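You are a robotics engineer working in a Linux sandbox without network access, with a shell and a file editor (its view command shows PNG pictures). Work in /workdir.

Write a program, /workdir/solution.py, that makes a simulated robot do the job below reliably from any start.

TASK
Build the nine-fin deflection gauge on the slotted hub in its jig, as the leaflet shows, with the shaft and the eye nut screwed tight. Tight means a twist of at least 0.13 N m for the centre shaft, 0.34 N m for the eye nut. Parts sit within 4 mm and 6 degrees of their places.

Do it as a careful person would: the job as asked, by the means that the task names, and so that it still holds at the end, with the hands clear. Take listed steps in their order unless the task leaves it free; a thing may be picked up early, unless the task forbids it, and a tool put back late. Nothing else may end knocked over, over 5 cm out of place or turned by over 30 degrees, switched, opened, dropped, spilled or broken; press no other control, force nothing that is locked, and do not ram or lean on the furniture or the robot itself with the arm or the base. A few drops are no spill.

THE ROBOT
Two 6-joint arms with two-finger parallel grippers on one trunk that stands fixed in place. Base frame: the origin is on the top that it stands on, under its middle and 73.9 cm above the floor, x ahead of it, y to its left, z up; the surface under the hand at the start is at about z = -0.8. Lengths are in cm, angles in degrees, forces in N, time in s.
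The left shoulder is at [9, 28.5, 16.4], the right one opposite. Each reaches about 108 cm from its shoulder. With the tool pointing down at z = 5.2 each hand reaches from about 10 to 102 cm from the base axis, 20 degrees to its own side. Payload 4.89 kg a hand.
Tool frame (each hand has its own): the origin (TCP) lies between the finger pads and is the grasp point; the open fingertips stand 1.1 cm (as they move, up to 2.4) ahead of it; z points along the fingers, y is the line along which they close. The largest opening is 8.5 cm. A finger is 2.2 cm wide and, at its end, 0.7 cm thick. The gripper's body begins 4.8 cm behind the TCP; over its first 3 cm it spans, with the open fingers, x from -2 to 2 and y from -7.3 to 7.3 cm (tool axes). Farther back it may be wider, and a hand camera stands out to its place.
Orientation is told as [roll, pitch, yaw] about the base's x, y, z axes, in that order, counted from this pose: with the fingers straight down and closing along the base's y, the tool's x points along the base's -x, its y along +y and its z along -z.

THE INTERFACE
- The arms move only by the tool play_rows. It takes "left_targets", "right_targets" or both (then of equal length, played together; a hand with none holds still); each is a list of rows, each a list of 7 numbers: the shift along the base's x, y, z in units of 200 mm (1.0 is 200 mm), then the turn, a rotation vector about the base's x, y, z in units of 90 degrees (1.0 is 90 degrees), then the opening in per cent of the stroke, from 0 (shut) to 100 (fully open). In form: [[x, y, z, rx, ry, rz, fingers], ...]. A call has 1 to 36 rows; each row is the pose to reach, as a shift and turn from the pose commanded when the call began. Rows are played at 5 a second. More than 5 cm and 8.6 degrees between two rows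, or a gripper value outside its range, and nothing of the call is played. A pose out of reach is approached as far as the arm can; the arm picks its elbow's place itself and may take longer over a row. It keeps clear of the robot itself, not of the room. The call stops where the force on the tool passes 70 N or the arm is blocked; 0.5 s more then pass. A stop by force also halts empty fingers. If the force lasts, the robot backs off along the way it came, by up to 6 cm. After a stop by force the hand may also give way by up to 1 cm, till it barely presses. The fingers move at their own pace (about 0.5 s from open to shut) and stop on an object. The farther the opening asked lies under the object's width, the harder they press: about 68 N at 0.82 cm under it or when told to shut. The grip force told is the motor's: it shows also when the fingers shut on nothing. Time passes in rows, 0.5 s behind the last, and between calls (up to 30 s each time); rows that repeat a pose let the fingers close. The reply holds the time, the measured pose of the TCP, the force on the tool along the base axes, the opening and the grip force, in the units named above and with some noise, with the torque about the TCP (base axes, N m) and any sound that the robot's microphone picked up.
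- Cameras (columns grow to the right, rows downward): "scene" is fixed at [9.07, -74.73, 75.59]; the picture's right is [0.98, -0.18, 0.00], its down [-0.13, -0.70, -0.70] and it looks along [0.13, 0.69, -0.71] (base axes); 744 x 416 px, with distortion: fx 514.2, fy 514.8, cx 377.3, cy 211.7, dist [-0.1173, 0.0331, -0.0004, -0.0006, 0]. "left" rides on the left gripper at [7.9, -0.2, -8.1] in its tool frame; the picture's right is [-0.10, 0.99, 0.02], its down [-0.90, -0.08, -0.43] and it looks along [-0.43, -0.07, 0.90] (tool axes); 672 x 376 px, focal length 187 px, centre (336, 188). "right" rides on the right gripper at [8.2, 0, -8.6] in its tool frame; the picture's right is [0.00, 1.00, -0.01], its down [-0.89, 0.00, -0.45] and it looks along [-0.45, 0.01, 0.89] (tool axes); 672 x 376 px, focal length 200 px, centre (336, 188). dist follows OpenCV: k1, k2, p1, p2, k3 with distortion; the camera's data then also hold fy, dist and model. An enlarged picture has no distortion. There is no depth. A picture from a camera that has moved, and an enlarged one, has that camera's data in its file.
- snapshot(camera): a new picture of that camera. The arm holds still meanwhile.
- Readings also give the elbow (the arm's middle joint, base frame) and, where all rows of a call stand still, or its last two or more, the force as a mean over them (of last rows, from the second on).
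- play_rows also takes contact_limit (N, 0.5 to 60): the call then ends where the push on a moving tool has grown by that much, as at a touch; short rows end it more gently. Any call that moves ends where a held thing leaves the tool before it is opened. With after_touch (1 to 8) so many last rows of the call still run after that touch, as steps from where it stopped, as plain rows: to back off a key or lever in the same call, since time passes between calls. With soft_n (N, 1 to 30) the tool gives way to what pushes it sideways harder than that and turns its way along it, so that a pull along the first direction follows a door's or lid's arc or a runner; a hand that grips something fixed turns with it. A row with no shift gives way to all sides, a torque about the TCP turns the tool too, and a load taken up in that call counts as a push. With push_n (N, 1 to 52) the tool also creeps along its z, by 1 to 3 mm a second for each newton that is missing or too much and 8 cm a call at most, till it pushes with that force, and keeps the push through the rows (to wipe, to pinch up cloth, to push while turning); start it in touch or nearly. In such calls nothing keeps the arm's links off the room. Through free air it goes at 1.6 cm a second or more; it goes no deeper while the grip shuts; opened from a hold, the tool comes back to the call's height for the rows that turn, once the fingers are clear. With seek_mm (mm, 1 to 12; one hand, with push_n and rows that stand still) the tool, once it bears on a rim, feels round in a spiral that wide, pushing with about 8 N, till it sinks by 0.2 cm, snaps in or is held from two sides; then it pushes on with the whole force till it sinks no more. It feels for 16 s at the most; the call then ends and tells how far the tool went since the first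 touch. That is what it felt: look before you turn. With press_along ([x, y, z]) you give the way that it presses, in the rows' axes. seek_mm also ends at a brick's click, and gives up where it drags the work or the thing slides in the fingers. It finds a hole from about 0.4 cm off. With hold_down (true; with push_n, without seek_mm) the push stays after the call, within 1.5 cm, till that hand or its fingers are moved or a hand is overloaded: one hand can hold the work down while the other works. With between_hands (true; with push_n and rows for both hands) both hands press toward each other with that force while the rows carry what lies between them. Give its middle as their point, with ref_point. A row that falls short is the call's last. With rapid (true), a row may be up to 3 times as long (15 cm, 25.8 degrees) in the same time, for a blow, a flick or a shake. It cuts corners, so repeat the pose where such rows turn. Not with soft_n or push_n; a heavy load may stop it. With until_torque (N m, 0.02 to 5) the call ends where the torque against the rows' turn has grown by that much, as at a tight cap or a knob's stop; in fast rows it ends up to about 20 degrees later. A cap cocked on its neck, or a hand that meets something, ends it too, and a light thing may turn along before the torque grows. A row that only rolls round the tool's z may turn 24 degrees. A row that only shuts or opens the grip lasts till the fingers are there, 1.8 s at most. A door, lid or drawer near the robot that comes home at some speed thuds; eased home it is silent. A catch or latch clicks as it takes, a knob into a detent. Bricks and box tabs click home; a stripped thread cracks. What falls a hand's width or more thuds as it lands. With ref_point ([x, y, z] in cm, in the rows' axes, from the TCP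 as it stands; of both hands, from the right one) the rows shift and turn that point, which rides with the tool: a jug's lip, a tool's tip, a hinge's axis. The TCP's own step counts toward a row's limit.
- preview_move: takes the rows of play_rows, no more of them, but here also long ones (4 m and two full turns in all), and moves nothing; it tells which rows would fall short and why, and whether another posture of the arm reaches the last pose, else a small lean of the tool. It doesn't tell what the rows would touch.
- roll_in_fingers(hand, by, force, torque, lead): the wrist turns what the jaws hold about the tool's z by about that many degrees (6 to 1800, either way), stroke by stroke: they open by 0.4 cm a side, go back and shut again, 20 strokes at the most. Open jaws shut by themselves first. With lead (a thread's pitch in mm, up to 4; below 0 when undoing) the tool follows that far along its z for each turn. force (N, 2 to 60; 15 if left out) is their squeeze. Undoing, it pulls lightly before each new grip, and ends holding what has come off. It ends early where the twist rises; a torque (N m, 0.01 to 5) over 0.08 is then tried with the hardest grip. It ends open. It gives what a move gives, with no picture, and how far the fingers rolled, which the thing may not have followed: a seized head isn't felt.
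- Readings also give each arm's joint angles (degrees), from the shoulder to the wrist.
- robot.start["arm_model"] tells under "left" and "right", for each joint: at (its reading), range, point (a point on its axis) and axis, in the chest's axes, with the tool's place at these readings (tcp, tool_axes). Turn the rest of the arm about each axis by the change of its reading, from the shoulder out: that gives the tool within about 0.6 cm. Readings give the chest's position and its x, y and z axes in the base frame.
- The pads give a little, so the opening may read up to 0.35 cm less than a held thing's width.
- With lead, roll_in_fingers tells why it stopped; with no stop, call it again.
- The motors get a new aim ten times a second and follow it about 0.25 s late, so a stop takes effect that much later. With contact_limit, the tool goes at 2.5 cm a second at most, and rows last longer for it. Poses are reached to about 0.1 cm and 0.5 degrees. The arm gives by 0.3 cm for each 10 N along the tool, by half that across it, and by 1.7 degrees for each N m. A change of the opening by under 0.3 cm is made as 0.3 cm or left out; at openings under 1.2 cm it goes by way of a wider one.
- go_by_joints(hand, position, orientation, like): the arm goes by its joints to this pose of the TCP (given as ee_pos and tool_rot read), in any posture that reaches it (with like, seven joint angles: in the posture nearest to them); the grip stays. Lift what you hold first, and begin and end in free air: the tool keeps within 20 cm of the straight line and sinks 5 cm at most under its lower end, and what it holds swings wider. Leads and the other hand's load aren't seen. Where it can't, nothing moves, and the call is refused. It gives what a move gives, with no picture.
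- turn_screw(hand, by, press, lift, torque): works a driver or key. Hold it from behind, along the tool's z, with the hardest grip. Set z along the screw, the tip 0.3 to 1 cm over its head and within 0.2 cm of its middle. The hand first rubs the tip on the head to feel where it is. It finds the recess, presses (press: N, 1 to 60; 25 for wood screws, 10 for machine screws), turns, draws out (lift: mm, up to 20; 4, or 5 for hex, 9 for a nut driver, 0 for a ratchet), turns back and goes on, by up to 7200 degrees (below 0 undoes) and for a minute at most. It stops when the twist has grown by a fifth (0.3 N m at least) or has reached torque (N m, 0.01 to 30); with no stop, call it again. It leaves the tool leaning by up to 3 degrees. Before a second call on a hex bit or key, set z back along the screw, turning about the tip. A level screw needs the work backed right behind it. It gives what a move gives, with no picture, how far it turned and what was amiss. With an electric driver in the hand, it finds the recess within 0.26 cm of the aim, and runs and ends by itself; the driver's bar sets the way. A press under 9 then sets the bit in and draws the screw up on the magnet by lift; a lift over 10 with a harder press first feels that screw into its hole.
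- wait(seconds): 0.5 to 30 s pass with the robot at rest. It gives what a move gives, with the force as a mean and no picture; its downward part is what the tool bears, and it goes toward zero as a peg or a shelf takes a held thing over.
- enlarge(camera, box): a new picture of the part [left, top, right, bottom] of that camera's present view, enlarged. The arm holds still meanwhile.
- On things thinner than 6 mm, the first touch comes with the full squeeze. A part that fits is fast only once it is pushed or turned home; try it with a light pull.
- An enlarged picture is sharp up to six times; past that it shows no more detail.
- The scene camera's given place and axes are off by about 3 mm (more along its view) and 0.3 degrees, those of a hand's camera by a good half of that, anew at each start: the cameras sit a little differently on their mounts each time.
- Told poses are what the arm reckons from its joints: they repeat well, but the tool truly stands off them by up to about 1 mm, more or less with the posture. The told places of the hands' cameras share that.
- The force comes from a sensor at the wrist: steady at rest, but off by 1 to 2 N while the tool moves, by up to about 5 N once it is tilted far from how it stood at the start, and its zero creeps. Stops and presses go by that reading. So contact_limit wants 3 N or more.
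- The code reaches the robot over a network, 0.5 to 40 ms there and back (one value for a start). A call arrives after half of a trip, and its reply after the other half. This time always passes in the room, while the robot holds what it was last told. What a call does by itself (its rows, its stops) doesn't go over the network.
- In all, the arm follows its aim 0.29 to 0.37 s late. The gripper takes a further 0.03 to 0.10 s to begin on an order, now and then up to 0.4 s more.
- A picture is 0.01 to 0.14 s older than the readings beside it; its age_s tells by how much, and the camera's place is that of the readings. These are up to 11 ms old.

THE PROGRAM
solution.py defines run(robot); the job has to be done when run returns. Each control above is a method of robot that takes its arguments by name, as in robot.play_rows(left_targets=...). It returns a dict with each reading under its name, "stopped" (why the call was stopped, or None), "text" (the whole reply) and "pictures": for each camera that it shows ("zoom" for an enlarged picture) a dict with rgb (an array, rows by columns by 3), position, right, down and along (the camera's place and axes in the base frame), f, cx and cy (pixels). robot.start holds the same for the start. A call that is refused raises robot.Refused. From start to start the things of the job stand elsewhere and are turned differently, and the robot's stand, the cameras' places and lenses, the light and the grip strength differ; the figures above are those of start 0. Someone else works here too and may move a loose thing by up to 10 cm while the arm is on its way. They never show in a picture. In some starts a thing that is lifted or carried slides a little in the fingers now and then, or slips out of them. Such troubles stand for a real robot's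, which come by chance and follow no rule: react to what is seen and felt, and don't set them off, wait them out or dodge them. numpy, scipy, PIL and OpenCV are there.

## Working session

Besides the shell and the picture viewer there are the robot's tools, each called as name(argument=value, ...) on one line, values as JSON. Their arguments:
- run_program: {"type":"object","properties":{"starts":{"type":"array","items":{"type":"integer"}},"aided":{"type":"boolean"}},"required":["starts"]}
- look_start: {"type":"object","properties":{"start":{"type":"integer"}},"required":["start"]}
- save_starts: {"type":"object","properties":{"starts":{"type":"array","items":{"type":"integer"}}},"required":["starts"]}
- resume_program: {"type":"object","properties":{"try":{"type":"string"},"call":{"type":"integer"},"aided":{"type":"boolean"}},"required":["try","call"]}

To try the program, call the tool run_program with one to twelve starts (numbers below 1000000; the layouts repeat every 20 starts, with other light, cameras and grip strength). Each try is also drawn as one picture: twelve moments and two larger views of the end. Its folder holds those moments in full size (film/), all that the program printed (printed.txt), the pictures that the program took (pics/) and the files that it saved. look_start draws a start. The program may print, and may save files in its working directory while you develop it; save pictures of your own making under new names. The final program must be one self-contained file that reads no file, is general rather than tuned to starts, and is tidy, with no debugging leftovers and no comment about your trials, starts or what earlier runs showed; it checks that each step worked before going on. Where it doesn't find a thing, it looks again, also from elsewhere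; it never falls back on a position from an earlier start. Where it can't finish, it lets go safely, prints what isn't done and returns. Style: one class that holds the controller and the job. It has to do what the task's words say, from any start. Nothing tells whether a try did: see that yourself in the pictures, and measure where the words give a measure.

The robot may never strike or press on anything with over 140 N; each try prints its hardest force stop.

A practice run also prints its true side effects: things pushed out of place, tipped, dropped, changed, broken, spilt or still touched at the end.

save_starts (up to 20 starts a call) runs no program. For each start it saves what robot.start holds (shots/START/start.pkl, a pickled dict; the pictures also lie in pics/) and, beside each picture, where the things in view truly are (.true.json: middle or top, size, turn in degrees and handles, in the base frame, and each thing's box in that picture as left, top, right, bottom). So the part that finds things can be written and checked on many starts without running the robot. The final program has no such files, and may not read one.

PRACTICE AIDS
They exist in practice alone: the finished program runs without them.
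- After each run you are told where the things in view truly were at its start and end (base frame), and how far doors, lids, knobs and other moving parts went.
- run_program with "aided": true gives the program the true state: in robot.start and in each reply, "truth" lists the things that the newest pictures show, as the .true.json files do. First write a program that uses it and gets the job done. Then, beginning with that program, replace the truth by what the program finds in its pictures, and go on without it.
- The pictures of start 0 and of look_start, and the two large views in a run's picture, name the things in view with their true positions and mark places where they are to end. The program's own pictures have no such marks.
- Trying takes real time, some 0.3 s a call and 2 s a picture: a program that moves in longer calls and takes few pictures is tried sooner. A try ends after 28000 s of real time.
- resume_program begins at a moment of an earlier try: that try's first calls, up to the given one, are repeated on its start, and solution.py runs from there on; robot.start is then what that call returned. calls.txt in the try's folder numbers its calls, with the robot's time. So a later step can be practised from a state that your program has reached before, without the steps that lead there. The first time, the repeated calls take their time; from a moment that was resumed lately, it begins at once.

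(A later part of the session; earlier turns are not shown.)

View /workdir/runs/017_start100/film.png

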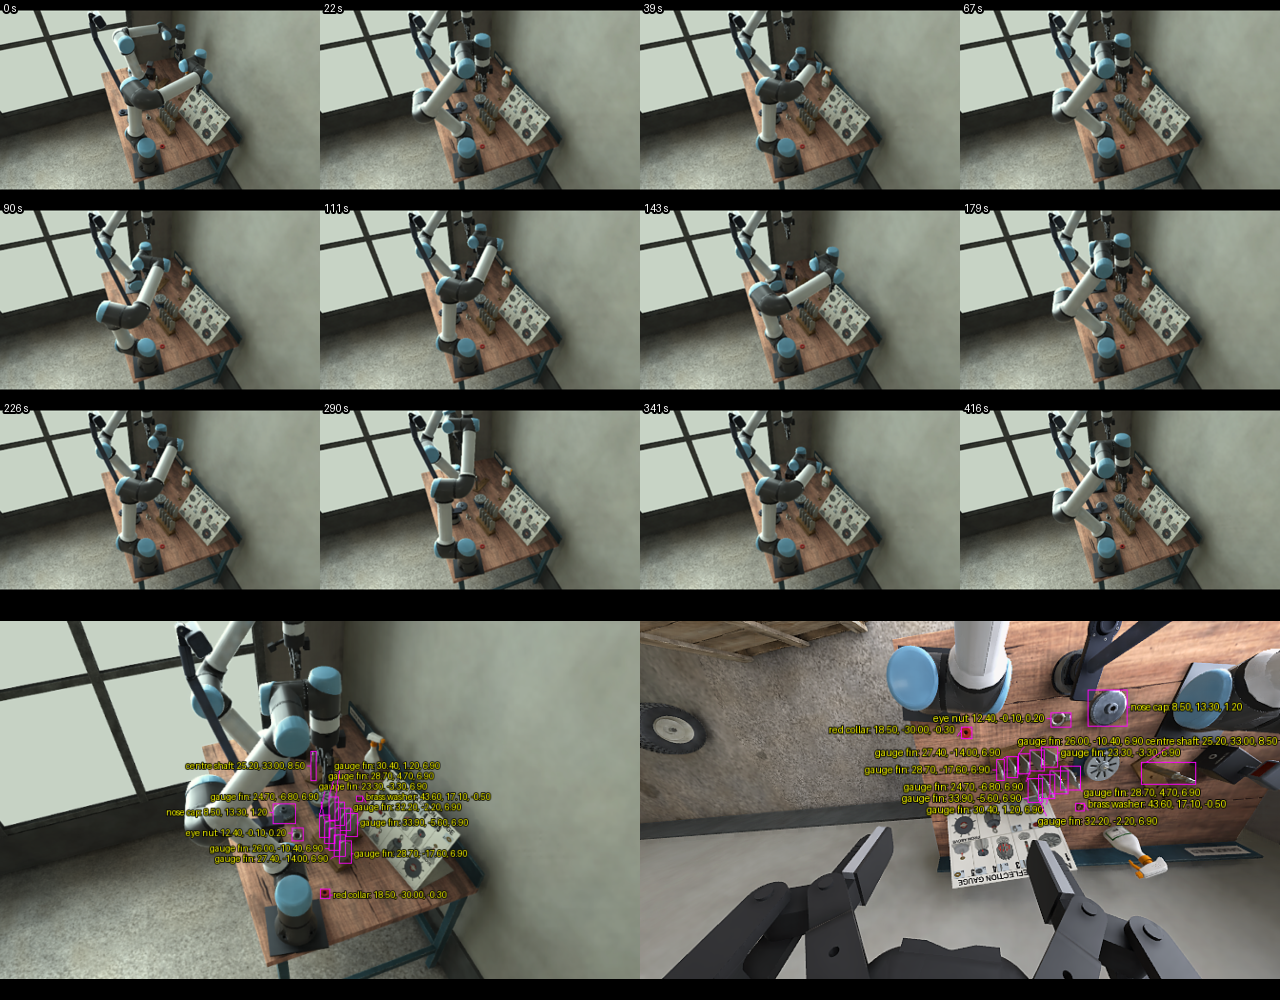

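```bash
cd /workdir && awk '/MOUNT nut/,0' runs/017_start104/log.txt | cut -c1-170 | head -70; echo ...; tail -12 runs/017_start104/log.txt | cut -c1-170
```

```text
 745.6 #364 MOUNT nut 14 cpu 32
 745.6 #364   plan right cost 0.77 [15. 39.  2.  0. 10. 92.] cam -0.9
 758.0 #369   measure 0.53 nut at [ 39.11 -15.88   0.85] tilt 103.1 yaw 106 | off [ 0.11  0.02 -0.05] tilt 101 yaw -162.0
 758.0 #369   plan right cost 0.66 [15. 39.  2.  0. 10. 91.] cam -0.9
 760.4 #371   measure 0.49 nut at [ 39.11 -15.9    0.85] tilt 102.3 yaw 105 | off [ 0.11 -0.   -0.05] tilt 101 yaw -162.0
 766.5 #374   shut 4.65 of 4.57 [0.3, 0.3, 0.1] 71.6
 767.9 #375   meeting [ 41.87  35.57  31.14 -60.16  20.33  11.31]
 773.0 #377   sight 0.47 nut at [32.71 11.5  29.53] tilt 49.9 yaw 66 | off [-0.09 -0.   -0.07] tilt 49 yaw 155.0
 775.7 #379   sight 0.43 nut at [32.7  11.55 29.47] tilt 50.0 yaw 66 | off [-0.1   0.05 -0.13] tilt 49 yaw 155.0
 781.2 #382   shut 0.99 of 0.97 [1.2, 1.1, 2.1] 71.3
 792.6 #387   realign 0.56 cap at [39.47 -2.5  19.86] tilt 0.0 yaw 11 | off [-0.03  0.1  -0.14] tilt 0 yaw 110.0
 792.6 #387    moved [-0.1   0.03 -0.  ] q [-39.  54.  33.   0.  -0. 110.] held nut at [39.54 -2.46 31.39] tilt 0.2 yaw -109 | off [-0.06 -0.06 -0.11] tilt 1 yaw -109.0
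 800.4 #392   lower short 0.15 push [-1.5 -2.5 -0.8]
 812.9 #399   sits 0.65 nut at [39.51 -2.59 26.96] tilt 0.4 yaw -169 | off [ 0.01  0.01 -0.34] tilt 0 yaw -169.0
 812.9 #399    sits True [ 0.04 -0.09 -0.1 ]
 826.5 #404   shut 0.99 of 0.97 [1.2, -2.5, 0.7] 71.3
 834.0 #408   twist 0.0 spin -90 z 28.90 [2.2, -0.6, 0.4]
 843.7 #413   shut 0.99 of 0.97 [2.1, -1.5, 0.9] 71.9
 852.6 #418   twist 0.01 spin -90 z 28.81 [1.3, -0.8, 0.4]
 862.3 #423   shut 0.99 of 0.97 [2.1, -1.7, 1.0] 71.6
 873.1 #428   twist -0.02 spin -90 z 28.73 [2.4, -1.1, 0.3]
 882.7 #433   shut 0.99 of 0.97 [1.7, -1.0, 0.5] 71.9
 891.7 #438   twist 0.01 spin -90 z 28.66 [1.8, -0.7, 0.4]
 901.5 #443   shut 1.03 of 0.97 [2.3, -1.5, 1.0] 72.3
 910.5 #448   twist -0.04 spin -90 z 28.52 [2.7, -0.2, 0.6]
 920.4 #453   shut 1.03 of 0.97 [1.7, -1.6, 0.8] 71.5
 929.4 #458   twist 0.02 spin -90 z 28.49 [4.1, 2.9, 0.3]
 939.9 #463   shut 0.99 of 0.97 [2.2, -1.6, 0.9] 71.8
 948.8 #468   twist 0.01 spin -90 z 28.38 [0.1, -0.5, 0.2]
 958.7 #473   shut 0.99 of 0.97 [0.1, 0.1, 0.7] 71.6
 963.5 #476    > play_rows ['stopped in row 12 (left hand): the torque grew by the amount asked; the commanded pose is now the measured one']
 964.5 #477   twist -0.12 spin 13 z 28.33 [0.5, 0.1, 0.5]
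 968.0 #480   shut 0.99 of 0.97 [0.6, 0.2, 0.3] 71.8
 970.9 #483    > play_rows ['stopped in row 3 (left hand): the torque grew by the amount asked; the commanded pose is now the measured one']
 971.9 #484   twist -0.13 spin 7 z 28.32 [0.8, -0.2, 0.3]
 975.4 #487   shut 1.03 of 0.97 [0.3, 0.0, 1.0] 71.5
 978.3 #490    > play_rows ['stopped in row 3 (left hand): the torque grew by the amount asked; the commanded pose is now the measured one']
 979.3 #491   twist -0.1 spin 0 z 28.31 [0.2, 0.4, 0.6]
 982.8 #494   shut 1.03 of 0.97 [0.4, 0.4, 0.4] 71.6
 985.8 #497    > play_rows ['stopped in row 3 (left hand): the torque grew by the amount asked; the commanded pose is now the measured one']
 986.8 #498   twist -0.12 spin -7 z 28.31 [0.6, -0.1, 0.4]
 990.5 #501   shut 1.03 of 0.97 [0.7, 0.0, 0.4] 72.2
 993.4 #504    > play_rows ['stopped in row 3 (left hand): the torque grew by the amount asked; the commanded pose is now the measured one']
 994.4 #505   twist -0.11 spin -12 z 28.30 [0.1, -0.2, 0.3]
 998.1 #508   shut 1.03 of 0.97 [0.6, 0.2, 0.4] 71.7
1001.0 #511    > play_rows ['stopped in row 3 (left hand): the torque grew by the amount asked; the commanded pose is now the measured one']
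1002.0 #512   twist -0.12 spin -17 z 28.30 [0.4, -0.2, 0.0]
1011.6 #517   shut 0.99 of 0.97 [0.1, 0.0, 1.2] 71.7
1014.4 #520    > play_rows ['stopped in row 3 (left hand): the torque grew by the amount asked; the commanded pose is now the measured one']
1015.5 #521   twist -0.12 spin 159 z 28.33 [0.4, 0.3, -0.1]
1019.2 #524   shut 0.99 of 0.97 [0.4, 0.4, 0.1] 71.8
1022.0 #527    > play_rows ['stopped in row 3 (left hand): the torque grew by the amount asked; the commanded pose is now the measured one']
1023.0 #528   twist -0.14 spin 154 z 28.32 [0.5, 0.2, 0.6]
1026.5 #531   shut 0.99 of 0.97 [0.5, 0.5, 0.7] 71.3
1029.4 #534    > play_rows ['stopped in row 3 (left hand): the torque grew by the amount asked; the commanded pose is now the measured one']
1030.4 #535   twist -0.14 spin 150 z 28.31 [0.2, 0.1, 0.0]
1031.7 #536 eye nut: it doesn't come tight
1045.8 #542   shut 0.99 of 0.97 [1.2, 0.1, 1.0] 71.3
1048.5 #545    > play_rows ['stopped in row 2 (left hand): the torque grew by the amount asked; the commanded pose is now the measured one']
1049.5 #546   twist 0.02 spin -32 z 29.00 [0.1, 2.0, 0.7]
1059.4 #551   shut 1.03 of 0.97 [0.0, 0.4, 0.3] 71.7
1062.0 #554    > play_rows ['stopped in row 2 (left hand): the torque grew by the amount asked; the commanded pose is now the measured one']
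1063.0 #555   twist -0.09 spin 148 z 29.09 [-0.1, 1.1, 0.2]
1066.5 #558   shut 1.03 of 0.97 [0.7, 0.0, 0.4] 72.2
1069.2 #561    > play_rows ['stopped in row 2 (left hand): the torque grew by the amount asked; the commanded pose is now the measured one']
1070.2 #562   twist -0.06 spin 148 z 29.09 [0.2, 1.2, 0.1]
1073.7 #565   shut 1.03 of 0.97 [0.5, 0.2, 0.3] 71.6
1076.4 #568    > play_rows ['stopped in row 2 (left hand): the torque grew by the amount asked; the commanded pose is now the measured one']
1077.4 #569   twist -0.09 spin 148 z 29.09 [0.1, 1.5, 0.7]
1080.9 #572   shut 1.03 of 0.97 [0.7, 0.3, 0.9] 71.3
...
1701.2 #1121   shut 1.03 of 0.97 [0.8, 0.2, 0.1] 71.7
1703.9 #1124    > play_rows ['stopped in row 2 (left hand): the torque grew by the amount asked; the commanded pose is now the measured one']
1704.9 #1125   twist -0.01 spin 140 z 29.11 [0.4, 0.7, 0.3]
1706.2 #1126 eye nut: it doesn't come tight
1720.3 #1132   shut 1.03 of 0.97 [1.4, 0.0, 0.7] 71.8
1723.0 #1135    > play_rows ['stopped in row 2 (left hand): the torque grew by the amount asked; the commanded pose is now the measured one']
1724.0 #1136   twist 0.14 spin -39 z 28.96 [0.2, 0.8, 0.7]
1725.8 #1138   twist 1.1 spin -40 z 28.96 [0.2, 0.0, 0.4]
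1741.3 #1145   sits 0.48 nut at [39.51 -2.59 26.41] tilt 0.4 yaw 101 | off [ 0.01  0.01 -0.29] tilt 0 yaw -78.0
1741.3 #1145    sits True [ 0.04 -0.09 -0.02]
1741.3 #1145 The gauge is built, with the shaft and the eye nut tight.
1747.8 #1147 END cpu 36
```

```bash
cd /workdir && awk '/MOUNT nut/,0' runs/017_start106/log.txt | cut -c1-150 | sed -n '1,48p'; echo ...; tail -32 runs/017_start106/log.txt | cut -c1-150
```

```text
 788.4 #394 MOUNT nut 14 cpu 38
 788.4 #394   plan right cost 0.48 [  14.   25.    1.    3.  -10. -107.] cam -0.8
 795.8 #398   measure 0.68 nut at [ 27.06 -26.27   0.49] tilt 114.0 yaw -93 | off [-0.04  0.13  0.09] tilt 114 yaw -2.0
 795.8 #398   plan right cost 0.48 [  14.   25.    1.    3.  -10. -107.] cam -0.8
 804.0 #401   measure 0.62 nut at [ 27.05 -26.27   0.53] tilt 114.7 yaw -93 | off [-0.05  0.13  0.13] tilt 114 yaw -2.0
 810.4 #404   shut 4.07 of 4.06 [-1.0, -1.6, 0.7] 67.8
 811.9 #405   meeting [ 53.41  32.87  30.95 -59.18   9.99   6.04]
 819.5 #408   sight 0.42 nut at [23.69 11.46 29.66] tilt 64.5 yaw 65 | off [-0.11 -0.14 -0.04] tilt 64 yaw 154.0
 822.7 #410   sight 0.37 nut at [23.78 11.42 29.67] tilt 63.8 yaw 65 | off [-0.02 -0.18 -0.03] tilt 64 yaw 154.0
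 828.0 #413   shut 0.95 of 0.86 [-1.1, -2.8, -1.1] 68.2
 838.9 #418   realign 0.58 cap at [34.27  5.44 16.96] tilt 0.0 yaw 8 | off [-0.03  0.04 -0.04] tilt 0 yaw 38.0
 838.9 #418    moved [ 0.02 -0.01 -0.  ] q [-35.  44.  29.   0.   0. 104.] held nut at [34.2   5.52 27.59] tilt 0.3 yaw -112 | off [ 0.    0.12 -0.21]
 847.1 #423   lower short 0.01 push [-0.9  2.2 -0.6]
 857.7 #429   sits 0.66 nut at [34.34  5.5  23.82] tilt 0.3 yaw -172 | off [0.04 0.1  0.32] tilt 0 yaw -172.0
 857.7 #429    sits True [0.07 0.06 0.42]
 869.6 #434   shut 0.91 of 0.86 [-0.7, -1.0, 0.1] 68.2
 876.8 #438   twist 0.0 spin -90 z 25.21 [-0.8, -0.7, -0.2]
 886.6 #443   shut 0.91 of 0.86 [-1.2, 0.0, -0.6] 68.4
 895.7 #448   twist 0.0 spin -90 z 25.21 [0.0, 1.3, -0.5]
 905.8 #453   shut 0.91 of 0.86 [-2.5, 0.3, 0.4] 68.5
 914.9 #458   twist 0.02 spin -91 z 25.15 [-0.8, 2.5, -0.5]
 924.9 #463   shut 0.95 of 0.86 [-3.2, 1.5, 0.0] 68.8
 934.0 #468   twist 0.04 spin -90 z 24.93 [-0.6, 3.5, -0.9]
 944.1 #473   shut 0.95 of 0.86 [-2.5, 1.1, -0.3] 68.5
 953.2 #478   twist 0.03 spin -91 z 24.88 [2.8, 2.9, -0.1]
 963.8 #483   shut 0.95 of 0.86 [-0.6, -0.6, -0.1] 69.1
 974.5 #488   twist 0.0 spin -91 z 24.81 [-1.1, -1.0, -0.6]
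 984.9 #493   shut 0.91 of 0.86 [-0.8, 0.3, -0.4] 68.3
 993.9 #497    > play_rows ['stopped in row 4 (left hand): the torque grew by the amount asked; the commanded pose is now the measured one']
 995.0 #498   twist -0.19 spin -75 z 24.80 [-0.9, -1.4, -0.8]
1004.7 #503   shut 0.95 of 0.86 [-0.2, -1.1, -0.4] 68.8
1007.7 #506    > play_rows ['stopped in row 3 (left hand): the torque grew by the amount asked; the commanded pose is now the measured one']
1008.7 #507   twist -0.2 spin 99 z 24.76 [0.0, -0.5, -0.6]
1012.3 #510   shut 0.95 of 0.86 [-0.1, -1.1, -0.2] 68.4
1015.2 #513    > play_rows ['stopped in row 3 (left hand): the torque grew by the amount asked; the commanded pose is now the measured one']
1016.2 #514   twist -0.19 spin 93 z 24.76 [-0.8, -0.7, -0.8]
1019.8 #517   shut 0.95 of 0.86 [-0.8, -1.0, -0.5] 68.6
1022.8 #520    > play_rows ['stopped in row 3 (left hand): the torque grew by the amount asked; the commanded pose is now the measured one']
1023.8 #521   twist -0.16 spin 87 z 24.76 [0.0, -0.2, 0.0]
1027.4 #524   shut 0.95 of 0.86 [-0.3, -0.8, 0.0] 69.2
1030.4 #527    > play_rows ['stopped in row 3 (left hand): the torque grew by the amount asked; the commanded pose is now the measured one']
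1031.4 #528   twist -0.07 spin 81 z 24.75 [-0.4, -1.1, -1.1]
1035.2 #531   shut 0.95 of 0.86 [-0.2, -1.1, -1.2] 69.1
1038.1 #534    > play_rows ['stopped in row 3 (left hand): the torque grew by the amount asked; the commanded pose is now the measured one']
1039.1 #535   twist -0.21 spin 76 z 24.75 [-0.7, -1.1, -0.7]
1042.7 #538   shut 0.95 of 0.86 [-0.5, -1.2, -0.7] 68.5
1045.7 #541    > play_rows ['stopped in row 3 (left hand): the torque grew by the amount asked; the commanded pose is now the measured one']
1046.7 #542   twist -0.1 spin 70 z 24.74 [-0.1, -1.2, -0.5]
...
1226.8 #705   shut 0.91 of 0.86 [-0.3, -0.4, -0.8] 68.8
1229.5 #708    > play_rows ['stopped in row 2 (left hand): the torque grew by the amount asked; the commanded pose is now the measured one']
1230.5 #709   twist 0.01 spin 60 z 25.25 [-0.1, -0.9, -0.5]
1234.1 #712   shut 0.91 of 0.86 [0.0, -0.7, -0.2] 68.6
1236.9 #715    > play_rows ['stopped in row 2 (left hand): the torque grew by the amount asked; the commanded pose is now the measured one']
1237.9 #716   twist 0.09 spin 60 z 25.25 [-0.4, -1.2, -0.7]
1241.5 #719   shut 0.91 of 0.86 [-0.8, -1.0, -0.2] 68.4
1244.2 #722    > play_rows ['stopped in row 2 (left hand): the torque grew by the amount asked; the commanded pose is now the measured one']
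1245.2 #723   twist 0.0 spin 60 z 25.27 [-0.4, -0.9, -1.1]
1248.8 #726   shut 0.91 of 0.86 [-0.6, -1.0, -0.8] 68.7
1251.6 #729    > play_rows ['stopped in row 2 (left hand): the torque grew by the amount asked; the commanded pose is now the measured one']
1252.6 #730   twist 0.07 spin 60 z 25.27 [-0.7, -1.0, -0.8]
1256.2 #733   shut 0.91 of 0.86 [-0.9, -1.2, -0.6] 68.7
1258.9 #736    > play_rows ['stopped in row 2 (left hand): the torque grew by the amount asked; the commanded pose is now the measured one']
1260.0 #737   twist -0.02 spin 60 z 25.26 [-0.3, -0.9, -0.6]
1263.5 #740   shut 0.91 of 0.86 [-0.9, -0.8, -0.4] 68.6
1266.3 #743    > play_rows ['stopped in row 2 (left hand): the torque grew by the amount asked; the commanded pose is now the measured one']
1267.3 #744   twist -0.01 spin 60 z 25.27 [-0.8, -1.4, -0.4]
1270.9 #747   shut 0.91 of 0.86 [-1.1, -1.4, -0.4] 68.7
1273.7 #750    > play_rows ['stopped in row 2 (left hand): the torque grew by the amount asked; the commanded pose is now the measured one']
1274.7 #751   twist 0.01 spin 60 z 25.27 [-0.3, -1.4, -0.3]
1278.5 #754   shut 0.91 of 0.86 [-0.5, -1.2, -0.2] 69.0
1281.2 #757    > play_rows ['stopped in row 2 (left hand): the torque grew by the amount asked; the commanded pose is now the measured one']
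1282.2 #758   twist -0.01 spin 60 z 25.27 [-0.2, -0.5, -0.4]
1285.8 #761   shut 0.91 of 0.86 [-0.7, -1.0, -0.4] 68.6
1288.6 #764    > play_rows ['stopped in row 2 (left hand): the torque grew by the amount asked; the commanded pose is now the measured one']
1289.6 #765   twist 0.1 spin 60 z 25.28 [0.1, -0.8, -1.3]
1291.5 #767   twist 1.06 spin 59 z 25.28 [0.0, -1.5, -0.5]
1307.1 #774   sits 0.64 nut at [34.26  5.47 23.09] tilt 0.1 yaw -157 | off [-0.04 -0.03 -0.01] tilt 0 yaw 24.0
1307.1 #774    sits True [-0.01  0.02  0.25]
1307.1 #774 The gauge is built, with the shaft and the eye nut tight.
1311.4 #775 END cpu 40
```

```bash
cd /workdir && for n in 104 106 107; do grep 'stock size' runs/017_start$n/log.txt | head -1 | cut -c1-200; awk '/MOUNT washer/,/MOUNT nut/' runs/017_start$n/log.txt | cut -c1-190 | head -48; echo; done
```

```text
  91.5 #89 stock size [1.   1.   1.05] bench -0.13 hub at [39.54 -2.53  6.53] tilt 0.0 yaw 12 | off [0.04 0.07 1.63] tilt 0 yaw -98.0 arm [0.02 0.   0.04]
 676.5 #325 MOUNT washer 12 cpu 30
 676.5 #325   plan left cost 0.35 [-30.  64.   2.   0.   0. -10.] cam -0.8
 679.3 #327   measure 0.70 washer at [54.43 -1.72 -0.18] tilt 0.0 yaw 0 | off [-0.07 -0.02 -0.28] tilt 0 yaw 114.0
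 679.3 #327   plan left cost 0.36 [-30.  64.   2.   0.   0. -10.] cam -0.8
 685.6 #329   measure 0.65 washer at [54.5  -1.7  -0.09] tilt 0.0 yaw 0 | off [-0.    0.   -0.19] tilt 0 yaw 114.0
 689.4 #332   shut 3.36 of 3.44 [0.6, 0.1, 1.2] 71.7
 694.7 #335   realign 0.56 cap at [39.57 -2.54 19.86] tilt 0.0 yaw 11 | off [ 0.07  0.06 -0.14] tilt 0 yaw 110.0
 694.7 #335    moved [ 0.06  0.   -0.  ] q [-39.  54.  29.  -0.  -0.  10.] held washer at [39.54 -2.48 26.81] tilt 0.2 yaw 11 | off [ 0.04 -0.08 -0.19] tilt 1 yaw 125.0
 702.9 #340   lower short -0.03 push [-0.7 -0.8  0.6]
 710.1 #344   sits 0.68 washer at [39.48 -2.47 22.  ] tilt 0.3 yaw 11 | off [-0.02  0.13 -0.4 ] tilt 0 yaw 125.0
 710.1 #344    sits True [-0.09  0.06 -0.27]
 710.1 #344 MOUNT collar 13 cpu 31
 710.1 #344   plan left cost 0.11 [-31.  36.   2.   0.   0.  -9.] cam -0.8
 712.8 #346   measure 0.76 collar at [29.75 11.82 -0.1 ] tilt 0.0 yaw 0 | off [-0.05  0.12 -0.5 ] tilt 0 yaw 91.0
 712.8 #346   plan left cost 0.11 [-31.  36.   2.   0.   0.  -9.] cam -0.8
 720.0 #349   measure 0.72 collar at [29.81 11.74  0.14] tilt 0.0 yaw 0 | off [ 0.01  0.04 -0.26] tilt 0 yaw 91.0
 724.9 #352   shut 4.05 of 4.10 [-0.5, 0.5, 3.9] 71.1
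 730.5 #355   realign 0.55 cap at [39.57 -2.53 19.86] tilt 0.0 yaw 11 | off [ 0.07  0.07 -0.14] tilt 0 yaw 110.0
 730.5 #355    moved [-0.    0.01 -0.  ] q [-39.  54.  29.   0.   0.  11.] held collar at [39.61 -2.52 27.01] tilt 0.4 yaw 11 | off [ 0.01 -0.02 -0.19] tilt 0 yaw 102.0
 738.3 #360   lower short -0.03 push [-0.2 -0.4  0.2]
 745.6 #364   sits 0.71 collar at [39.48 -2.45 22.69] tilt 0.3 yaw 11 | off [-0.02  0.15 -0.41] tilt 0 yaw 101.0
 745.6 #364    sits True [-0.09  0.08 -0.31]
 745.6 #364 MOUNT nut 14 cpu 32

  95.3 #89 stock size [0.89 0.89 0.94] bench -0.89 hub at [34.26  5.5   5.06] tilt 0.0 yaw 10 | off [-0.04 -0.    1.56] tilt 0 yaw -100.0 arm [-0.03  0.   -0.  ]
 672.0 #328 MOUNT washer 12 cpu 35
 672.0 #328   plan left cost 1.02 [ -27.   55.    2.    7.   -7. -134.] cam 0.9
 674.9 #330   measure 0.73 washer at [45.11  4.02 -0.89] tilt 0.0 yaw 0 | off [ 0.01  0.02 -0.19] tilt 0 yaw 52.0
 674.9 #330   plan left cost 0.99 [ -27.   55.    2.    7.   -7. -134.] cam 0.9
 684.3 #333   measure 0.69 washer at [45.09  4.02 -0.77] tilt 0.0 yaw 0 | off [-0.01  0.02 -0.07] tilt 0 yaw 52.0
 688.1 #336    > play_rows ['stopped in row 1 (left hand): the force on the tool passed its limit at 70 N (the readings are from after the stop); the commanded']
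 689.6 #337   shut 4.52 of 3.06 [-0.6, -0.7, -0.4] 0.1
 689.6 #337 brass washer: the fingers didn't close on it
 691.1 #338 MOUNT washer 12 cpu 35
 691.1 #338   plan left cost 1.70 [-31.  57.   2.  10.   2. 171.] cam 0.8
 694.1 #340   measure 0.05 washer at [44.82  3.64 -0.75] tilt 0.0 yaw 0 | off [ 0.72 -2.86 -0.05] tilt 0 yaw 45.0
 694.1 #340 brass washer: it isn't where it seemed to be
 695.9 #341 MOUNT washer 12 cpu 36
 710.5 #349 stock size [0.89 0.89 0.94] bench -0.89 hub at [34.25  5.47  5.06] tilt 0.0 yaw 8 | off [-0.05  0.07  1.56] tilt 0 yaw -102.0 arm [-0.03  0.   -0.  ]
 710.5 #349  detect washer 1 -> 1
 710.5 #349     0.74 washer at [43.96  6.59 -0.68] tilt 0.0 yaw 0 | off [-0.14  0.09  0.02] tilt 0 yaw 45.0
 710.5 #349   plan left cost 1.36 [ -22.   55.    2.   15.  -13. -140.] cam 0.9
 713.2 #351   measure 0.74 washer at [44.    6.56 -0.89] tilt 0.0 yaw 0 | off [-0.1   0.06 -0.19] tilt 0 yaw 45.0
 713.2 #351   plan left cost 1.35 [ -22.   55.    2.   15.  -13. -140.] cam 0.9
 719.6 #353   measure 0.73 washer at [43.98  6.57 -0.78] tilt 0.0 yaw 0 | off [-0.12  0.07 -0.08] tilt 0 yaw 45.0
 723.5 #356   shut 3.00 of 3.06 [-0.5, 0.0, 0.2] 69.0
 729.2 #359   realign 0.59 cap at [34.2   5.38 16.96] tilt 0.0 yaw 8 | off [-0.1  -0.02 -0.04] tilt 0 yaw 38.0
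 729.2 #359    moved [-0.04 -0.1  -0.  ] q [-24.  40.  26.  -1. -20. -87.] held washer at [34.28  5.42 23.37] tilt 0.3 yaw 49 | off [-0.02 -0.08 -0.03] tilt 0 yaw 94.0
 737.4 #364   lower short 0.00 push [0.5 0.3 0.9]
 742.1 #368   sits 0.74 washer at [34.18  5.49 18.92] tilt 0.0 yaw 48 | off [-0.12 -0.01 -0.28] tilt 0 yaw 94.0
 742.1 #368    sits True [-0.03  0.11 -0.19]
 742.1 #368 MOUNT collar 13 cpu 37
 742.1 #368   plan right cost 1.11 [ 24.  23.   2.  16. -12.  35.] cam -0.5
 753.5 #373   measure 0.75 collar at [ 17.92 -27.65  -0.76] tilt 0.0 yaw 0 | off [-0.08  0.05 -0.26] tilt 0 yaw 34.0
 753.5 #373   plan right cost 1.01 [ 24.  23.   2.  16. -12.  35.] cam -0.5
 762.5 #376   measure 0.74 collar at [ 18.   -27.63  -0.55] tilt 0.0 yaw 0 | off [-0.    0.07 -0.05] tilt 0 yaw 34.0
 767.4 #379   shut 3.57 of 3.65 [-1.0, -1.8, 0.0] 68.7
 773.8 #382   realign 0.51 cap at [34.26  5.45 16.96] tilt 0.0 yaw 8 | off [-0.04  0.05 -0.04] tilt 0 yaw 38.0
 773.8 #382    moved [ 0.05  0.07 -0.  ] q [48. 62. 26. 19. -6. 19.] held collar at [34.23  5.41 23.5 ] tilt 0.3 yaw 8 | off [0.03 0.01 0.1 ] tilt 4 yaw 40.0
 781.3 #387   lower short 0.28 push [ 0.2 -0.2  0.4]
 784.5 #390   lower short 0.28 push [0.4 0.1 0.5]
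 788.4 #394   sits 0.70 collar at [34.26  5.54 19.56] tilt 0.2 yaw 8 | off [-0.04  0.14 -0.34] tilt 0 yaw 40.0
 788.4 #394    sits True [ 0.    0.09 -0.22]
 788.4 #394 MOUNT nut 14 cpu 38

  91.8 #89 stock size [0.97 0.97 1.12] bench -0.47 hub at [30.2  -4.4   6.65] tilt 0.0 yaw -6 | off [-0.   -0.    1.85] tilt 0 yaw -76.0 arm [-0.06 -0.02  0.02]
 684.0 #341 MOUNT washer 12 cpu 32
 684.0 #341   plan right cost 1.11 [ 23.  24.   2.  16. -12.  35.] cam -0.5
 696.6 #346   measure 0.72 washer at [ 18.3  -27.6   -0.63] tilt 0.0 yaw 0 | off [-0.1  -0.   -0.33] tilt 0 yaw -141.0
 696.6 #346   plan right cost 1.01 [ 23.  24.   2.  16. -12.  35.] cam -0.5
 705.6 #349   measure 0.65 washer at [ 18.42 -27.62  -0.49] tilt 0.0 yaw 0 | off [ 0.02 -0.02 -0.19] tilt 0 yaw -141.0
 711.4 #353   shut 4.84 of 3.34 [0.4, 0.0, 0.2] 0.1
 711.4 #353 brass washer: the fingers didn't close on it
 713.0 #354 MOUNT washer 12 cpu 33
 713.0 #354   plan right cost 1.37 [  28.   23.    2.   13.  -16. -130.] cam 0.2
 714.5 #356   measure 0.77 washer at [ 17.86 -27.45  -0.65] tilt 0.0 yaw 0 | off [ 0.06  0.05 -0.35] tilt 0 yaw -143.0
 714.5 #356   plan right cost 1.37 [  29.   23.    2.   13.  -15. -131.] cam 0.2
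 720.3 #359   measure 0.67 washer at [ 17.84 -27.48  -0.41] tilt 0.0 yaw 0 | off [ 0.04  0.02 -0.11] tilt 0 yaw -143.0
 724.7 #362   shut 3.28 of 3.34 [0.0, -0.4, 0.8] 30.2
 731.2 #365   realign 0.53 cap at [30.39 -4.46 20.88] tilt 0.0 yaw -7 | off [ 0.09 -0.06 -0.32] tilt 0 yaw -88.0
 731.2 #365    moved [ 0.15 -0.08 -0.  ] q [ 51.  43.  31.  -4. -20. -77.] held washer at [30.27 -4.37 28.15] tilt 0.2 yaw 73 | off [-0.03  0.03 -0.05] tilt 1 yaw -71.0
 732.9 #367    > play_rows ['stopped in row 1 (right hand): the held thing left the tool; the commanded pose is now the measured one']
 732.9 #367 brass washer: it slipped out of the fingers
 733.9 #368    > play_rows ['heard: thud']
 735.3 #369 MOUNT washer 12 cpu 33
 748.4 #378 stock size [0.97 0.97 1.12] bench -0.47 hub at [30.39 -4.46  6.65] tilt 0.0 yaw -7 | off [ 0.19 -0.06  1.85] tilt 0 yaw -77.0 arm [-0.06 -0.02  0.02]
 748.4 #378  detect washer 1 -> 1
 748.4 #378     0.59 washer at [44.9  -9.05 -0.28] tilt 0.0 yaw 0 | off [0.   0.05 0.02] tilt 180 yaw -44.0
 748.4 #378   plan right cost 0.42 [25. 49.  2.  0.  0. 15.] cam -0.8
 750.8 #380   measure 0.75 washer at [44.86 -9.02 -0.49] tilt 0.0 yaw 0 | off [-0.04  0.08 -0.19] tilt 180 yaw -44.0
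 750.8 #380   plan right cost 0.41 [25. 49.  2.  0.  0. 15.] cam -0.8
 757.8 #382   measure 0.67 washer at [44.98 -9.08 -0.48] tilt 0.0 yaw 0 | off [ 0.08  0.02 -0.18] tilt 180 yaw -44.0
 761.9 #385   shut 3.28 of 3.34 [-0.1, -0.2, 1.0] 30.3
 767.2 #388   realign 0.56 cap at [30.4  -4.39 20.88] tilt 0.0 yaw -7 | off [ 0.1   0.01 -0.32] tilt 0 yaw -88.0
 767.2 #388    moved [ 0.01  0.07 -0.  ] q [40. 43. 31.  0. -0. -7.] held washer at [30.32 -4.5  28.2 ] tilt 0.1 yaw -7 | off [ 0.02 -0.   -0.2 ] tilt 180 yaw -51.0
 775.3 #393   lower short 0.19 push [-2.1 -1.8  1. ]
 782.1 #397   sits 0.70 washer at [30.18 -4.38 23.48] tilt 0.2 yaw -7 | off [-0.02  0.02 -0.32] tilt 180 yaw -51.0
 782.1 #397    sits True [-0.23  0.01  0.02]
 782.1 #397 MOUNT collar 13 cpu 35
 782.1 #397   plan left cost 0.70 [-68.  85.   2.   0.   0.   8.] cam -0.5
 795.8 #402   measure 0.76 collar at [ 25.75 -41.35  -0.4 ] tilt 0.0 yaw 0 | off [-0.05 -0.05 -0.3 ] tilt 0 yaw -11.0
 795.8 #402   plan left cost 0.60 [-68.  85.   2.   0.   0.   8.] cam -0.5
 800.5 #404   measure 0.76 collar at [ 25.85 -41.35  -0.15] tilt 0.0 yaw 0 | off [ 0.05 -0.05 -0.05] tilt 0 yaw -11.0
 805.1 #407   shut 3.92 of 3.98 [0.2, 0.2, 1.0] 30.6
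 809.6 #409    > play_rows ['left hand out of reach, approached as far as the arm can: row 12 (row 12: the arm would meet the other arm; short by 1.0 cm and 0.']
 809.6 #409 red collar: the arm didn't get there
 810.4 #410    > play_rows ['left hand out of reach, approached as far as the arm can: row 1 (row 1: the arm would meet the other arm; short by 2.6 cm and 0.0 ']
 810.4 #410 letting go: the arm didn't get there
 811.2 #411    > play_rows ['left hand out of reach, approached as far as the arm can: row 1 (row 1: the arm would meet the other arm; short by 2.6 cm and 0.0 ']
 811.2 #411 letting go: the arm didn't get there
 812.1 #412    > play_rows ['left hand out of reach, approached as far as the arm can: row 1 (row 1: the arm would meet the other arm; short by 2.6 cm and 0.0 ']
 812.1 #412 letting go: the arm didn't get there
 812.1 #412 MOUNT collar 13 cpu 36
 813.7 #413    > play_rows ['left hand out of reach, approached as far as the arm can: row 1 (row 1: the arm would meet the other arm; short by 2.6 cm and 0.0 ', 'heard: thud']
```

```bash
cd /workdir && sed -n '1,24p' runs/017_start103/log.txt | cut -c1-170; echo ...; awk '$1>295 && $1<345' runs/017_start103/log.txt | cut -c1-170; echo ...; awk '$1>610' runs/017_start103/log.txt | cut -c1-170 | head -50; ls runs/017_start103 | tr '\n' ' '
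```

```text
  93.4 #89 stock size [1.01 1.01 0.98] bench -0.15 hub at [40.69 -3.02  6.11] tilt 0.0 yaw -16 | off [-0.01 -0.12  1.51] tilt 0 yaw -86.0 arm [-0.01  0.09  0.1 ]
  93.4 #89  detect cap 1 -> 1
  93.4 #89     0.65 cap at [30.77 22.88  1.68] tilt 0.0 yaw 0 | off [ 0.07 -0.12 -0.12] tilt 0 yaw 46.0
  93.4 #89  detect collar 1 -> 1
  93.4 #89     0.84 collar at [ 22.27 -37.39   0.23] tilt 0.0 yaw 0 | off [-0.03 -0.19  0.03] tilt 0 yaw 75.0
  93.4 #89  detect washer 1 -> 1
  93.4 #89     0.68 washer at [ 52.05 -40.69   0.08] tilt 0.0 yaw 0 | off [ 0.05 -0.09  0.08] tilt 0 yaw -122.0
  93.4 #89  detect shaft 1 -> 1
  93.4 #89     0.55 shaft at [ 34.95 -20.42   9.5 ] tilt 0.0 yaw -0 | off [-0.05 -0.12  0.1 ] tilt 0 yaw -26.0
  93.4 #89  detect fin 9 -> 9
  93.4 #89     0.65 fin at [ 49.25 -16.21   7.86] tilt 0.0 yaw -175 | off [-0.05 -0.01  0.16] tilt 0 yaw -176.0
  93.4 #89     0.64 fin at [ 49.94 -24.8    7.84] tilt 0.0 yaw -176 | off [-0.06 -0.1   0.14] tilt 0 yaw -176.0
  93.4 #89     0.60 fin at [ 49.59 -20.5    7.88] tilt 0.0 yaw -176 | off [-0.01 -0.1   0.18] tilt 0 yaw -176.0
  93.4 #89     0.60 fin at [44.18 19.34  7.63] tilt 0.0 yaw 138 | off [ 0.08 -0.06 -0.07] tilt 0 yaw 137.0
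  93.4 #89     0.59 fin at [ 50.27 -29.09   7.82] tilt 0.0 yaw -175 | off [-0.03 -0.09  0.12] tilt 0 yaw -176.0
  93.4 #89     0.52 fin at [41.11 12.68 -0.01] tilt 90.0 yaw -85 | off [-2.99 -6.72 -7.71] tilt 0 yaw 137.0
  93.4 #89     0.47 fin at [38.07 -5.46  0.12] tilt 90.0 yaw -86 | off [-11.23  10.74  -7.58] tilt 0 yaw -176.0
  93.4 #89     0.45 fin at [47.08 22.5   7.72] tilt 0.0 yaw 138 | off [ 0.08 -0.1   0.02] tilt 0 yaw 137.0
  93.4 #89     0.43 fin at [49.99 25.66  7.73] tilt 0.0 yaw 138 | off [ 0.09 -0.04  0.03] tilt 0 yaw 137.0
  93.4 #89  detect nut 1 -> 1
  93.4 #89     0.68 nut at [ 33.09 -11.55   0.88] tilt 101.5 yaw 87 | off [-0.01 -0.15  0.08] tilt 102 yaw 177.0
  93.4 #89 MOUNT shaft 1 cpu 30
  93.4 #89   plan right cost 0.20 [15. 34. 15.  0.  0.  5.] cam -0.9
 127.8 #92   measure 0.59 shaft at [ 34.99 -20.41   9.57] tilt 0.0 yaw -0 | off [-0.01 -0.11  0.17] tilt 0 yaw -26.0
...
 297.4 #128   sits 0.56 shaft at [40.68 -3.04 15.27] tilt 0.5 yaw -36 | off [-0.02 -0.04 -0.03] tilt 0 yaw -8.0
 297.4 #128    sits True [ 0.02 -0.02  0.29]
 297.4 #128 MOUNT fin 2 cpu 32
 297.4 #128 fin: neither hand can get at it
 299.2 #129 MOUNT fin 2 cpu 32
 299.2 #129   plan left cost 0.77 [-23.  44.   2.   0.   0. 118.] cam 1.0
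 310.1 #134   measure 0.43 fin at [40.97 12.78  0.08] tilt 88.6 yaw -86 | off [-3.13 -6.62 -7.62] tilt 0 yaw 137.0
 310.1 #134   plan left cost 0.55 [-23.  44.   2.   0.   0. 117.] cam 1.0
 314.1 #136   measure 0.42 fin at [41.   12.57  0.25] tilt 90.1 yaw -86 | off [-3.1  -6.83 -7.45] tilt 0 yaw 137.0
 320.1 #140   shut 6.72 of 5.20 [0.1, -0.6, 0.1] 0.1
 320.1 #140 fin: the fingers didn't close on it
 321.7 #141 MOUNT fin 2 cpu 32
 321.7 #141   plan right cost 0.24 [ 15.  49.  14.   0.   0. -11.] cam 1.0
 331.0 #145   measure 0.65 fin at [ 49.27 -16.21   7.72] tilt 0.0 yaw -175 | off [-0.03 -0.01  0.02] tilt 0 yaw -176.0
 331.0 #145   plan right cost 0.16 [ 15.  49.  13.   0.   0. -11.] cam 1.0
 336.0 #147   measure 0.75 fin at [ 49.28 -16.22   7.75] tilt 0.0 yaw -175 | off [-0.02 -0.02  0.05] tilt 0 yaw -176.0
 341.6 #150   shut 0.51 of 0.54 [-1.3, -0.5, 0.3] 52.0
...
 615.1 #292   sits 0.67 fin at [39.8   1.71 11.13] tilt 0.3 yaw 102 | off [ 0.    0.01 -0.27] tilt 0 yaw 102.0
 615.1 #292    sits True [ 0.08  0.06 -0.12]
 615.1 #292 MOUNT fin 9 cpu 38
 615.1 #292 fin: neither hand can get at it
 616.7 #293 MOUNT fin 9 cpu 38
 616.7 #293   plan left cost 0.56 [-23.  44.   2.   0.   0. -63.] cam -1.0
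 622.3 #297   measure 0.46 fin at [40.98 12.4   0.45] tilt 89.8 yaw -86 | off [  1.18  10.7  -10.95] tilt 0 yaw 102.0
 622.3 #297   plan left cost 0.50 [-23.  44.   2.   0.   0. -63.] cam -1.0
 626.4 #299   measure 0.39 fin at [40.98 12.69  0.65] tilt 90.2 yaw -86 | off [  1.18  10.99 -10.75] tilt 0 yaw 102.0
 631.9 #303   shut 6.72 of 5.20 [0.3, -0.4, -0.3] 0.0
 631.9 #303 fin: the fingers didn't close on it
 633.4 #304 MOUNT fin 9 cpu 38
 633.4 #304 fin: neither hand can get at it
 634.8 #305 MOUNT fin 9 cpu 38
 634.8 #305   plan right cost 1.49 [ 53.  68.   3.  10. -20.  37.] cam 0.9
 653.2 #312   measure 0.35 fin at [41.1  12.79  0.58] tilt 90.0 yaw -86 | off [  1.3   11.09 -10.82] tilt 0 yaw 102.0
 653.2 #312   plan right cost 1.38 [ 53.  69.   3.  10. -19.  39.] cam 0.9
 659.5 #315   measure 0.36 fin at [41.12 12.76  0.52] tilt 89.7 yaw -86 | off [  1.32  11.06 -10.88] tilt 0 yaw 102.0
 664.8 #319   shut 6.72 of 5.20 [-1.9, -0.3, 0.4] 0.0
 664.8 #319 fin: the fingers didn't close on it
 666.4 #320 MOUNT fin 9 cpu 39
 666.4 #320 fin: neither hand can get at it
 668.1 #321 MOUNT fin 9 cpu 39
 668.1 #321   plan right cost 1.73 [  52.   69.    2.   11.  -17. -140.] cam -0.9
 673.7 #325   measure 0.33 fin at [41.27 11.96  0.67] tilt 90.4 yaw -86 | off [  1.47  10.26 -10.73] tilt 0 yaw 102.0
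 673.7 #325   plan right cost 1.74 [  50.   70.    2.   15.  -14. -138.] cam -0.9
 684.5 #329   measure 0.30 fin at [41.23 12.39  0.59] tilt 89.9 yaw -86 | off [  1.43  10.69 -10.81] tilt 0 yaw 102.0
 684.5 #329 fin: it isn't where it seemed to be
 686.2 #330 MOUNT fin 9 cpu 39
 706.7 #340 stock size [1.01 1.01 0.98] bench -0.15 hub at [40.72 -3.02  6.11] tilt 0.0 yaw -18 | off [ 0.02 -0.12  1.51] tilt 0 yaw -88.0 arm [-0.01  0.09  0.1 ]
 706.7 #340  detect fin 1 -> 1
 706.7 #340     0.58 fin at [52.88 28.79  7.76] tilt 0.0 yaw 139 | off [ 0.08 -0.11  0.06] tilt 0 yaw 137.0
 706.7 #340   plan left cost 1.20 [  0.  47.  14.   0.   0. -41.] cam 1.0
 714.8 #342   measure 0.66 fin at [52.91 28.93  7.56] tilt 0.0 yaw 137 | off [ 0.11  0.03 -0.14] tilt 0 yaw 137.0
 714.8 #342   plan left cost 1.23 [  0.  47.  13.   0.   0. -43.] cam 1.0
 719.4 #344   measure 0.75 fin at [52.91 28.9   7.65] tilt 0.0 yaw 137 | off [ 0.11  0.   -0.05] tilt 0 yaw 137.0
 725.0 #347   shut 0.51 of 0.54 [0.2, -0.4, 0.2] 51.2
 731.3 #350   realign 0.71 hub at [40.73 -3.    6.11] tilt 0.0 yaw -18 | off [ 0.03 -0.1   1.51] tilt 0 yaw -88.0
 731.3 #350    moved [0.01 0.03 0.  ] q [-39.  51.  22.  -0.  -0.   1.] held fin at [36.93 -0.15 16.51] tilt 0.3 yaw 142 | off [-0.07 -0.05 -0.09] tilt 0 yaw 142.0
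 740.2 #355   lower short 0.03 push [ 0.1 -0.5  1.4]
 747.4 #359   sits 0.70 fin at [36.9  -0.11 10.89] tilt 0.2 yaw 142 | off [-0.1  -0.11 -0.51] tilt 0 yaw 142.0
 747.4 #359    sits True [-0.06 -0.06 -0.37]
 747.4 #359 MOUNT fin 10 cpu 46
 747.4 #359 fin: neither hand can get at it
 748.9 #360 MOUNT fin 10 cpu 46
 748.9 #360 fin: neither hand can get at it
 750.4 #361 MOUNT fin 10 cpu 46
 750.4 #361 fin: neither hand can get at it
 752.1 #362 MOUNT fin 10 cpu 46
 752.1 #362 fin: neither hand can get at it
calls.txt film film.png log.txt o0092_m_shaft.jpg o0094_m_shaft.jpg o0100_realign_hub.jpg o0119_sits_shaft.jpg o0128_sits_shaft.jpg o0134_m_fin.jpg o0136_m_fin.jpg o0145_m_fin.jpg o0147_m_fin.jpg o0153_realign_hub.jpg o0166_sits_fin.jpg o0168_m_fin.jpg o0170_m_fin.jpg o0177_realign_hub.jpg o0190_sits_fin.jpg o0193_m_fin.jpg o0195_m_fin.jpg o0201_realign_hub.jpg o0211_sits_fin.jpg o0214_m_fin.jpg o0216_m_fin.jpg o0222_realign_hub.jpg o0231_sits_fin.jpg o0234_m_fin.jpg o0236_m_fin.jpg o0242_realign_hub.jpg o0251_sits_fin.jpg o0254_m_fin.jpg o0256_m_fin.jpg o0262_realign_hub.jpg o0271_sits_fin.jpg o0275_m_fin.jpg o0277_m_fin.jpg o0283_realign_hub.jpg o0292_sits_fin.jpg o0297_m_fin.jpg o0299_m_fin.jpg o0312_m_fin.jpg o0315_m_fin.jpg o0325_m_fin.jpg o0329_m_fin.jpg o0342_m_fin.jpg o0344_m_fin.jpg o0350_realign_hub.jpg o0359_sits_fin.jpg pics printed.txt room.npz solution.py state0089.pkl state0128.pkl state0129.pkl state0141.pkl state0166.pkl state0190.pkl state0211.pkl state0231.pkl state0251.pkl state0271.pkl state0292.pkl state0293.pkl state0304.pkl state0305.pkl state0320.pkl state0321.pkl state0330.pkl state0359.pkl state0360.pkl state0361.pkl state0362.pkl stock0089.pkl stock0340.pkl 
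```

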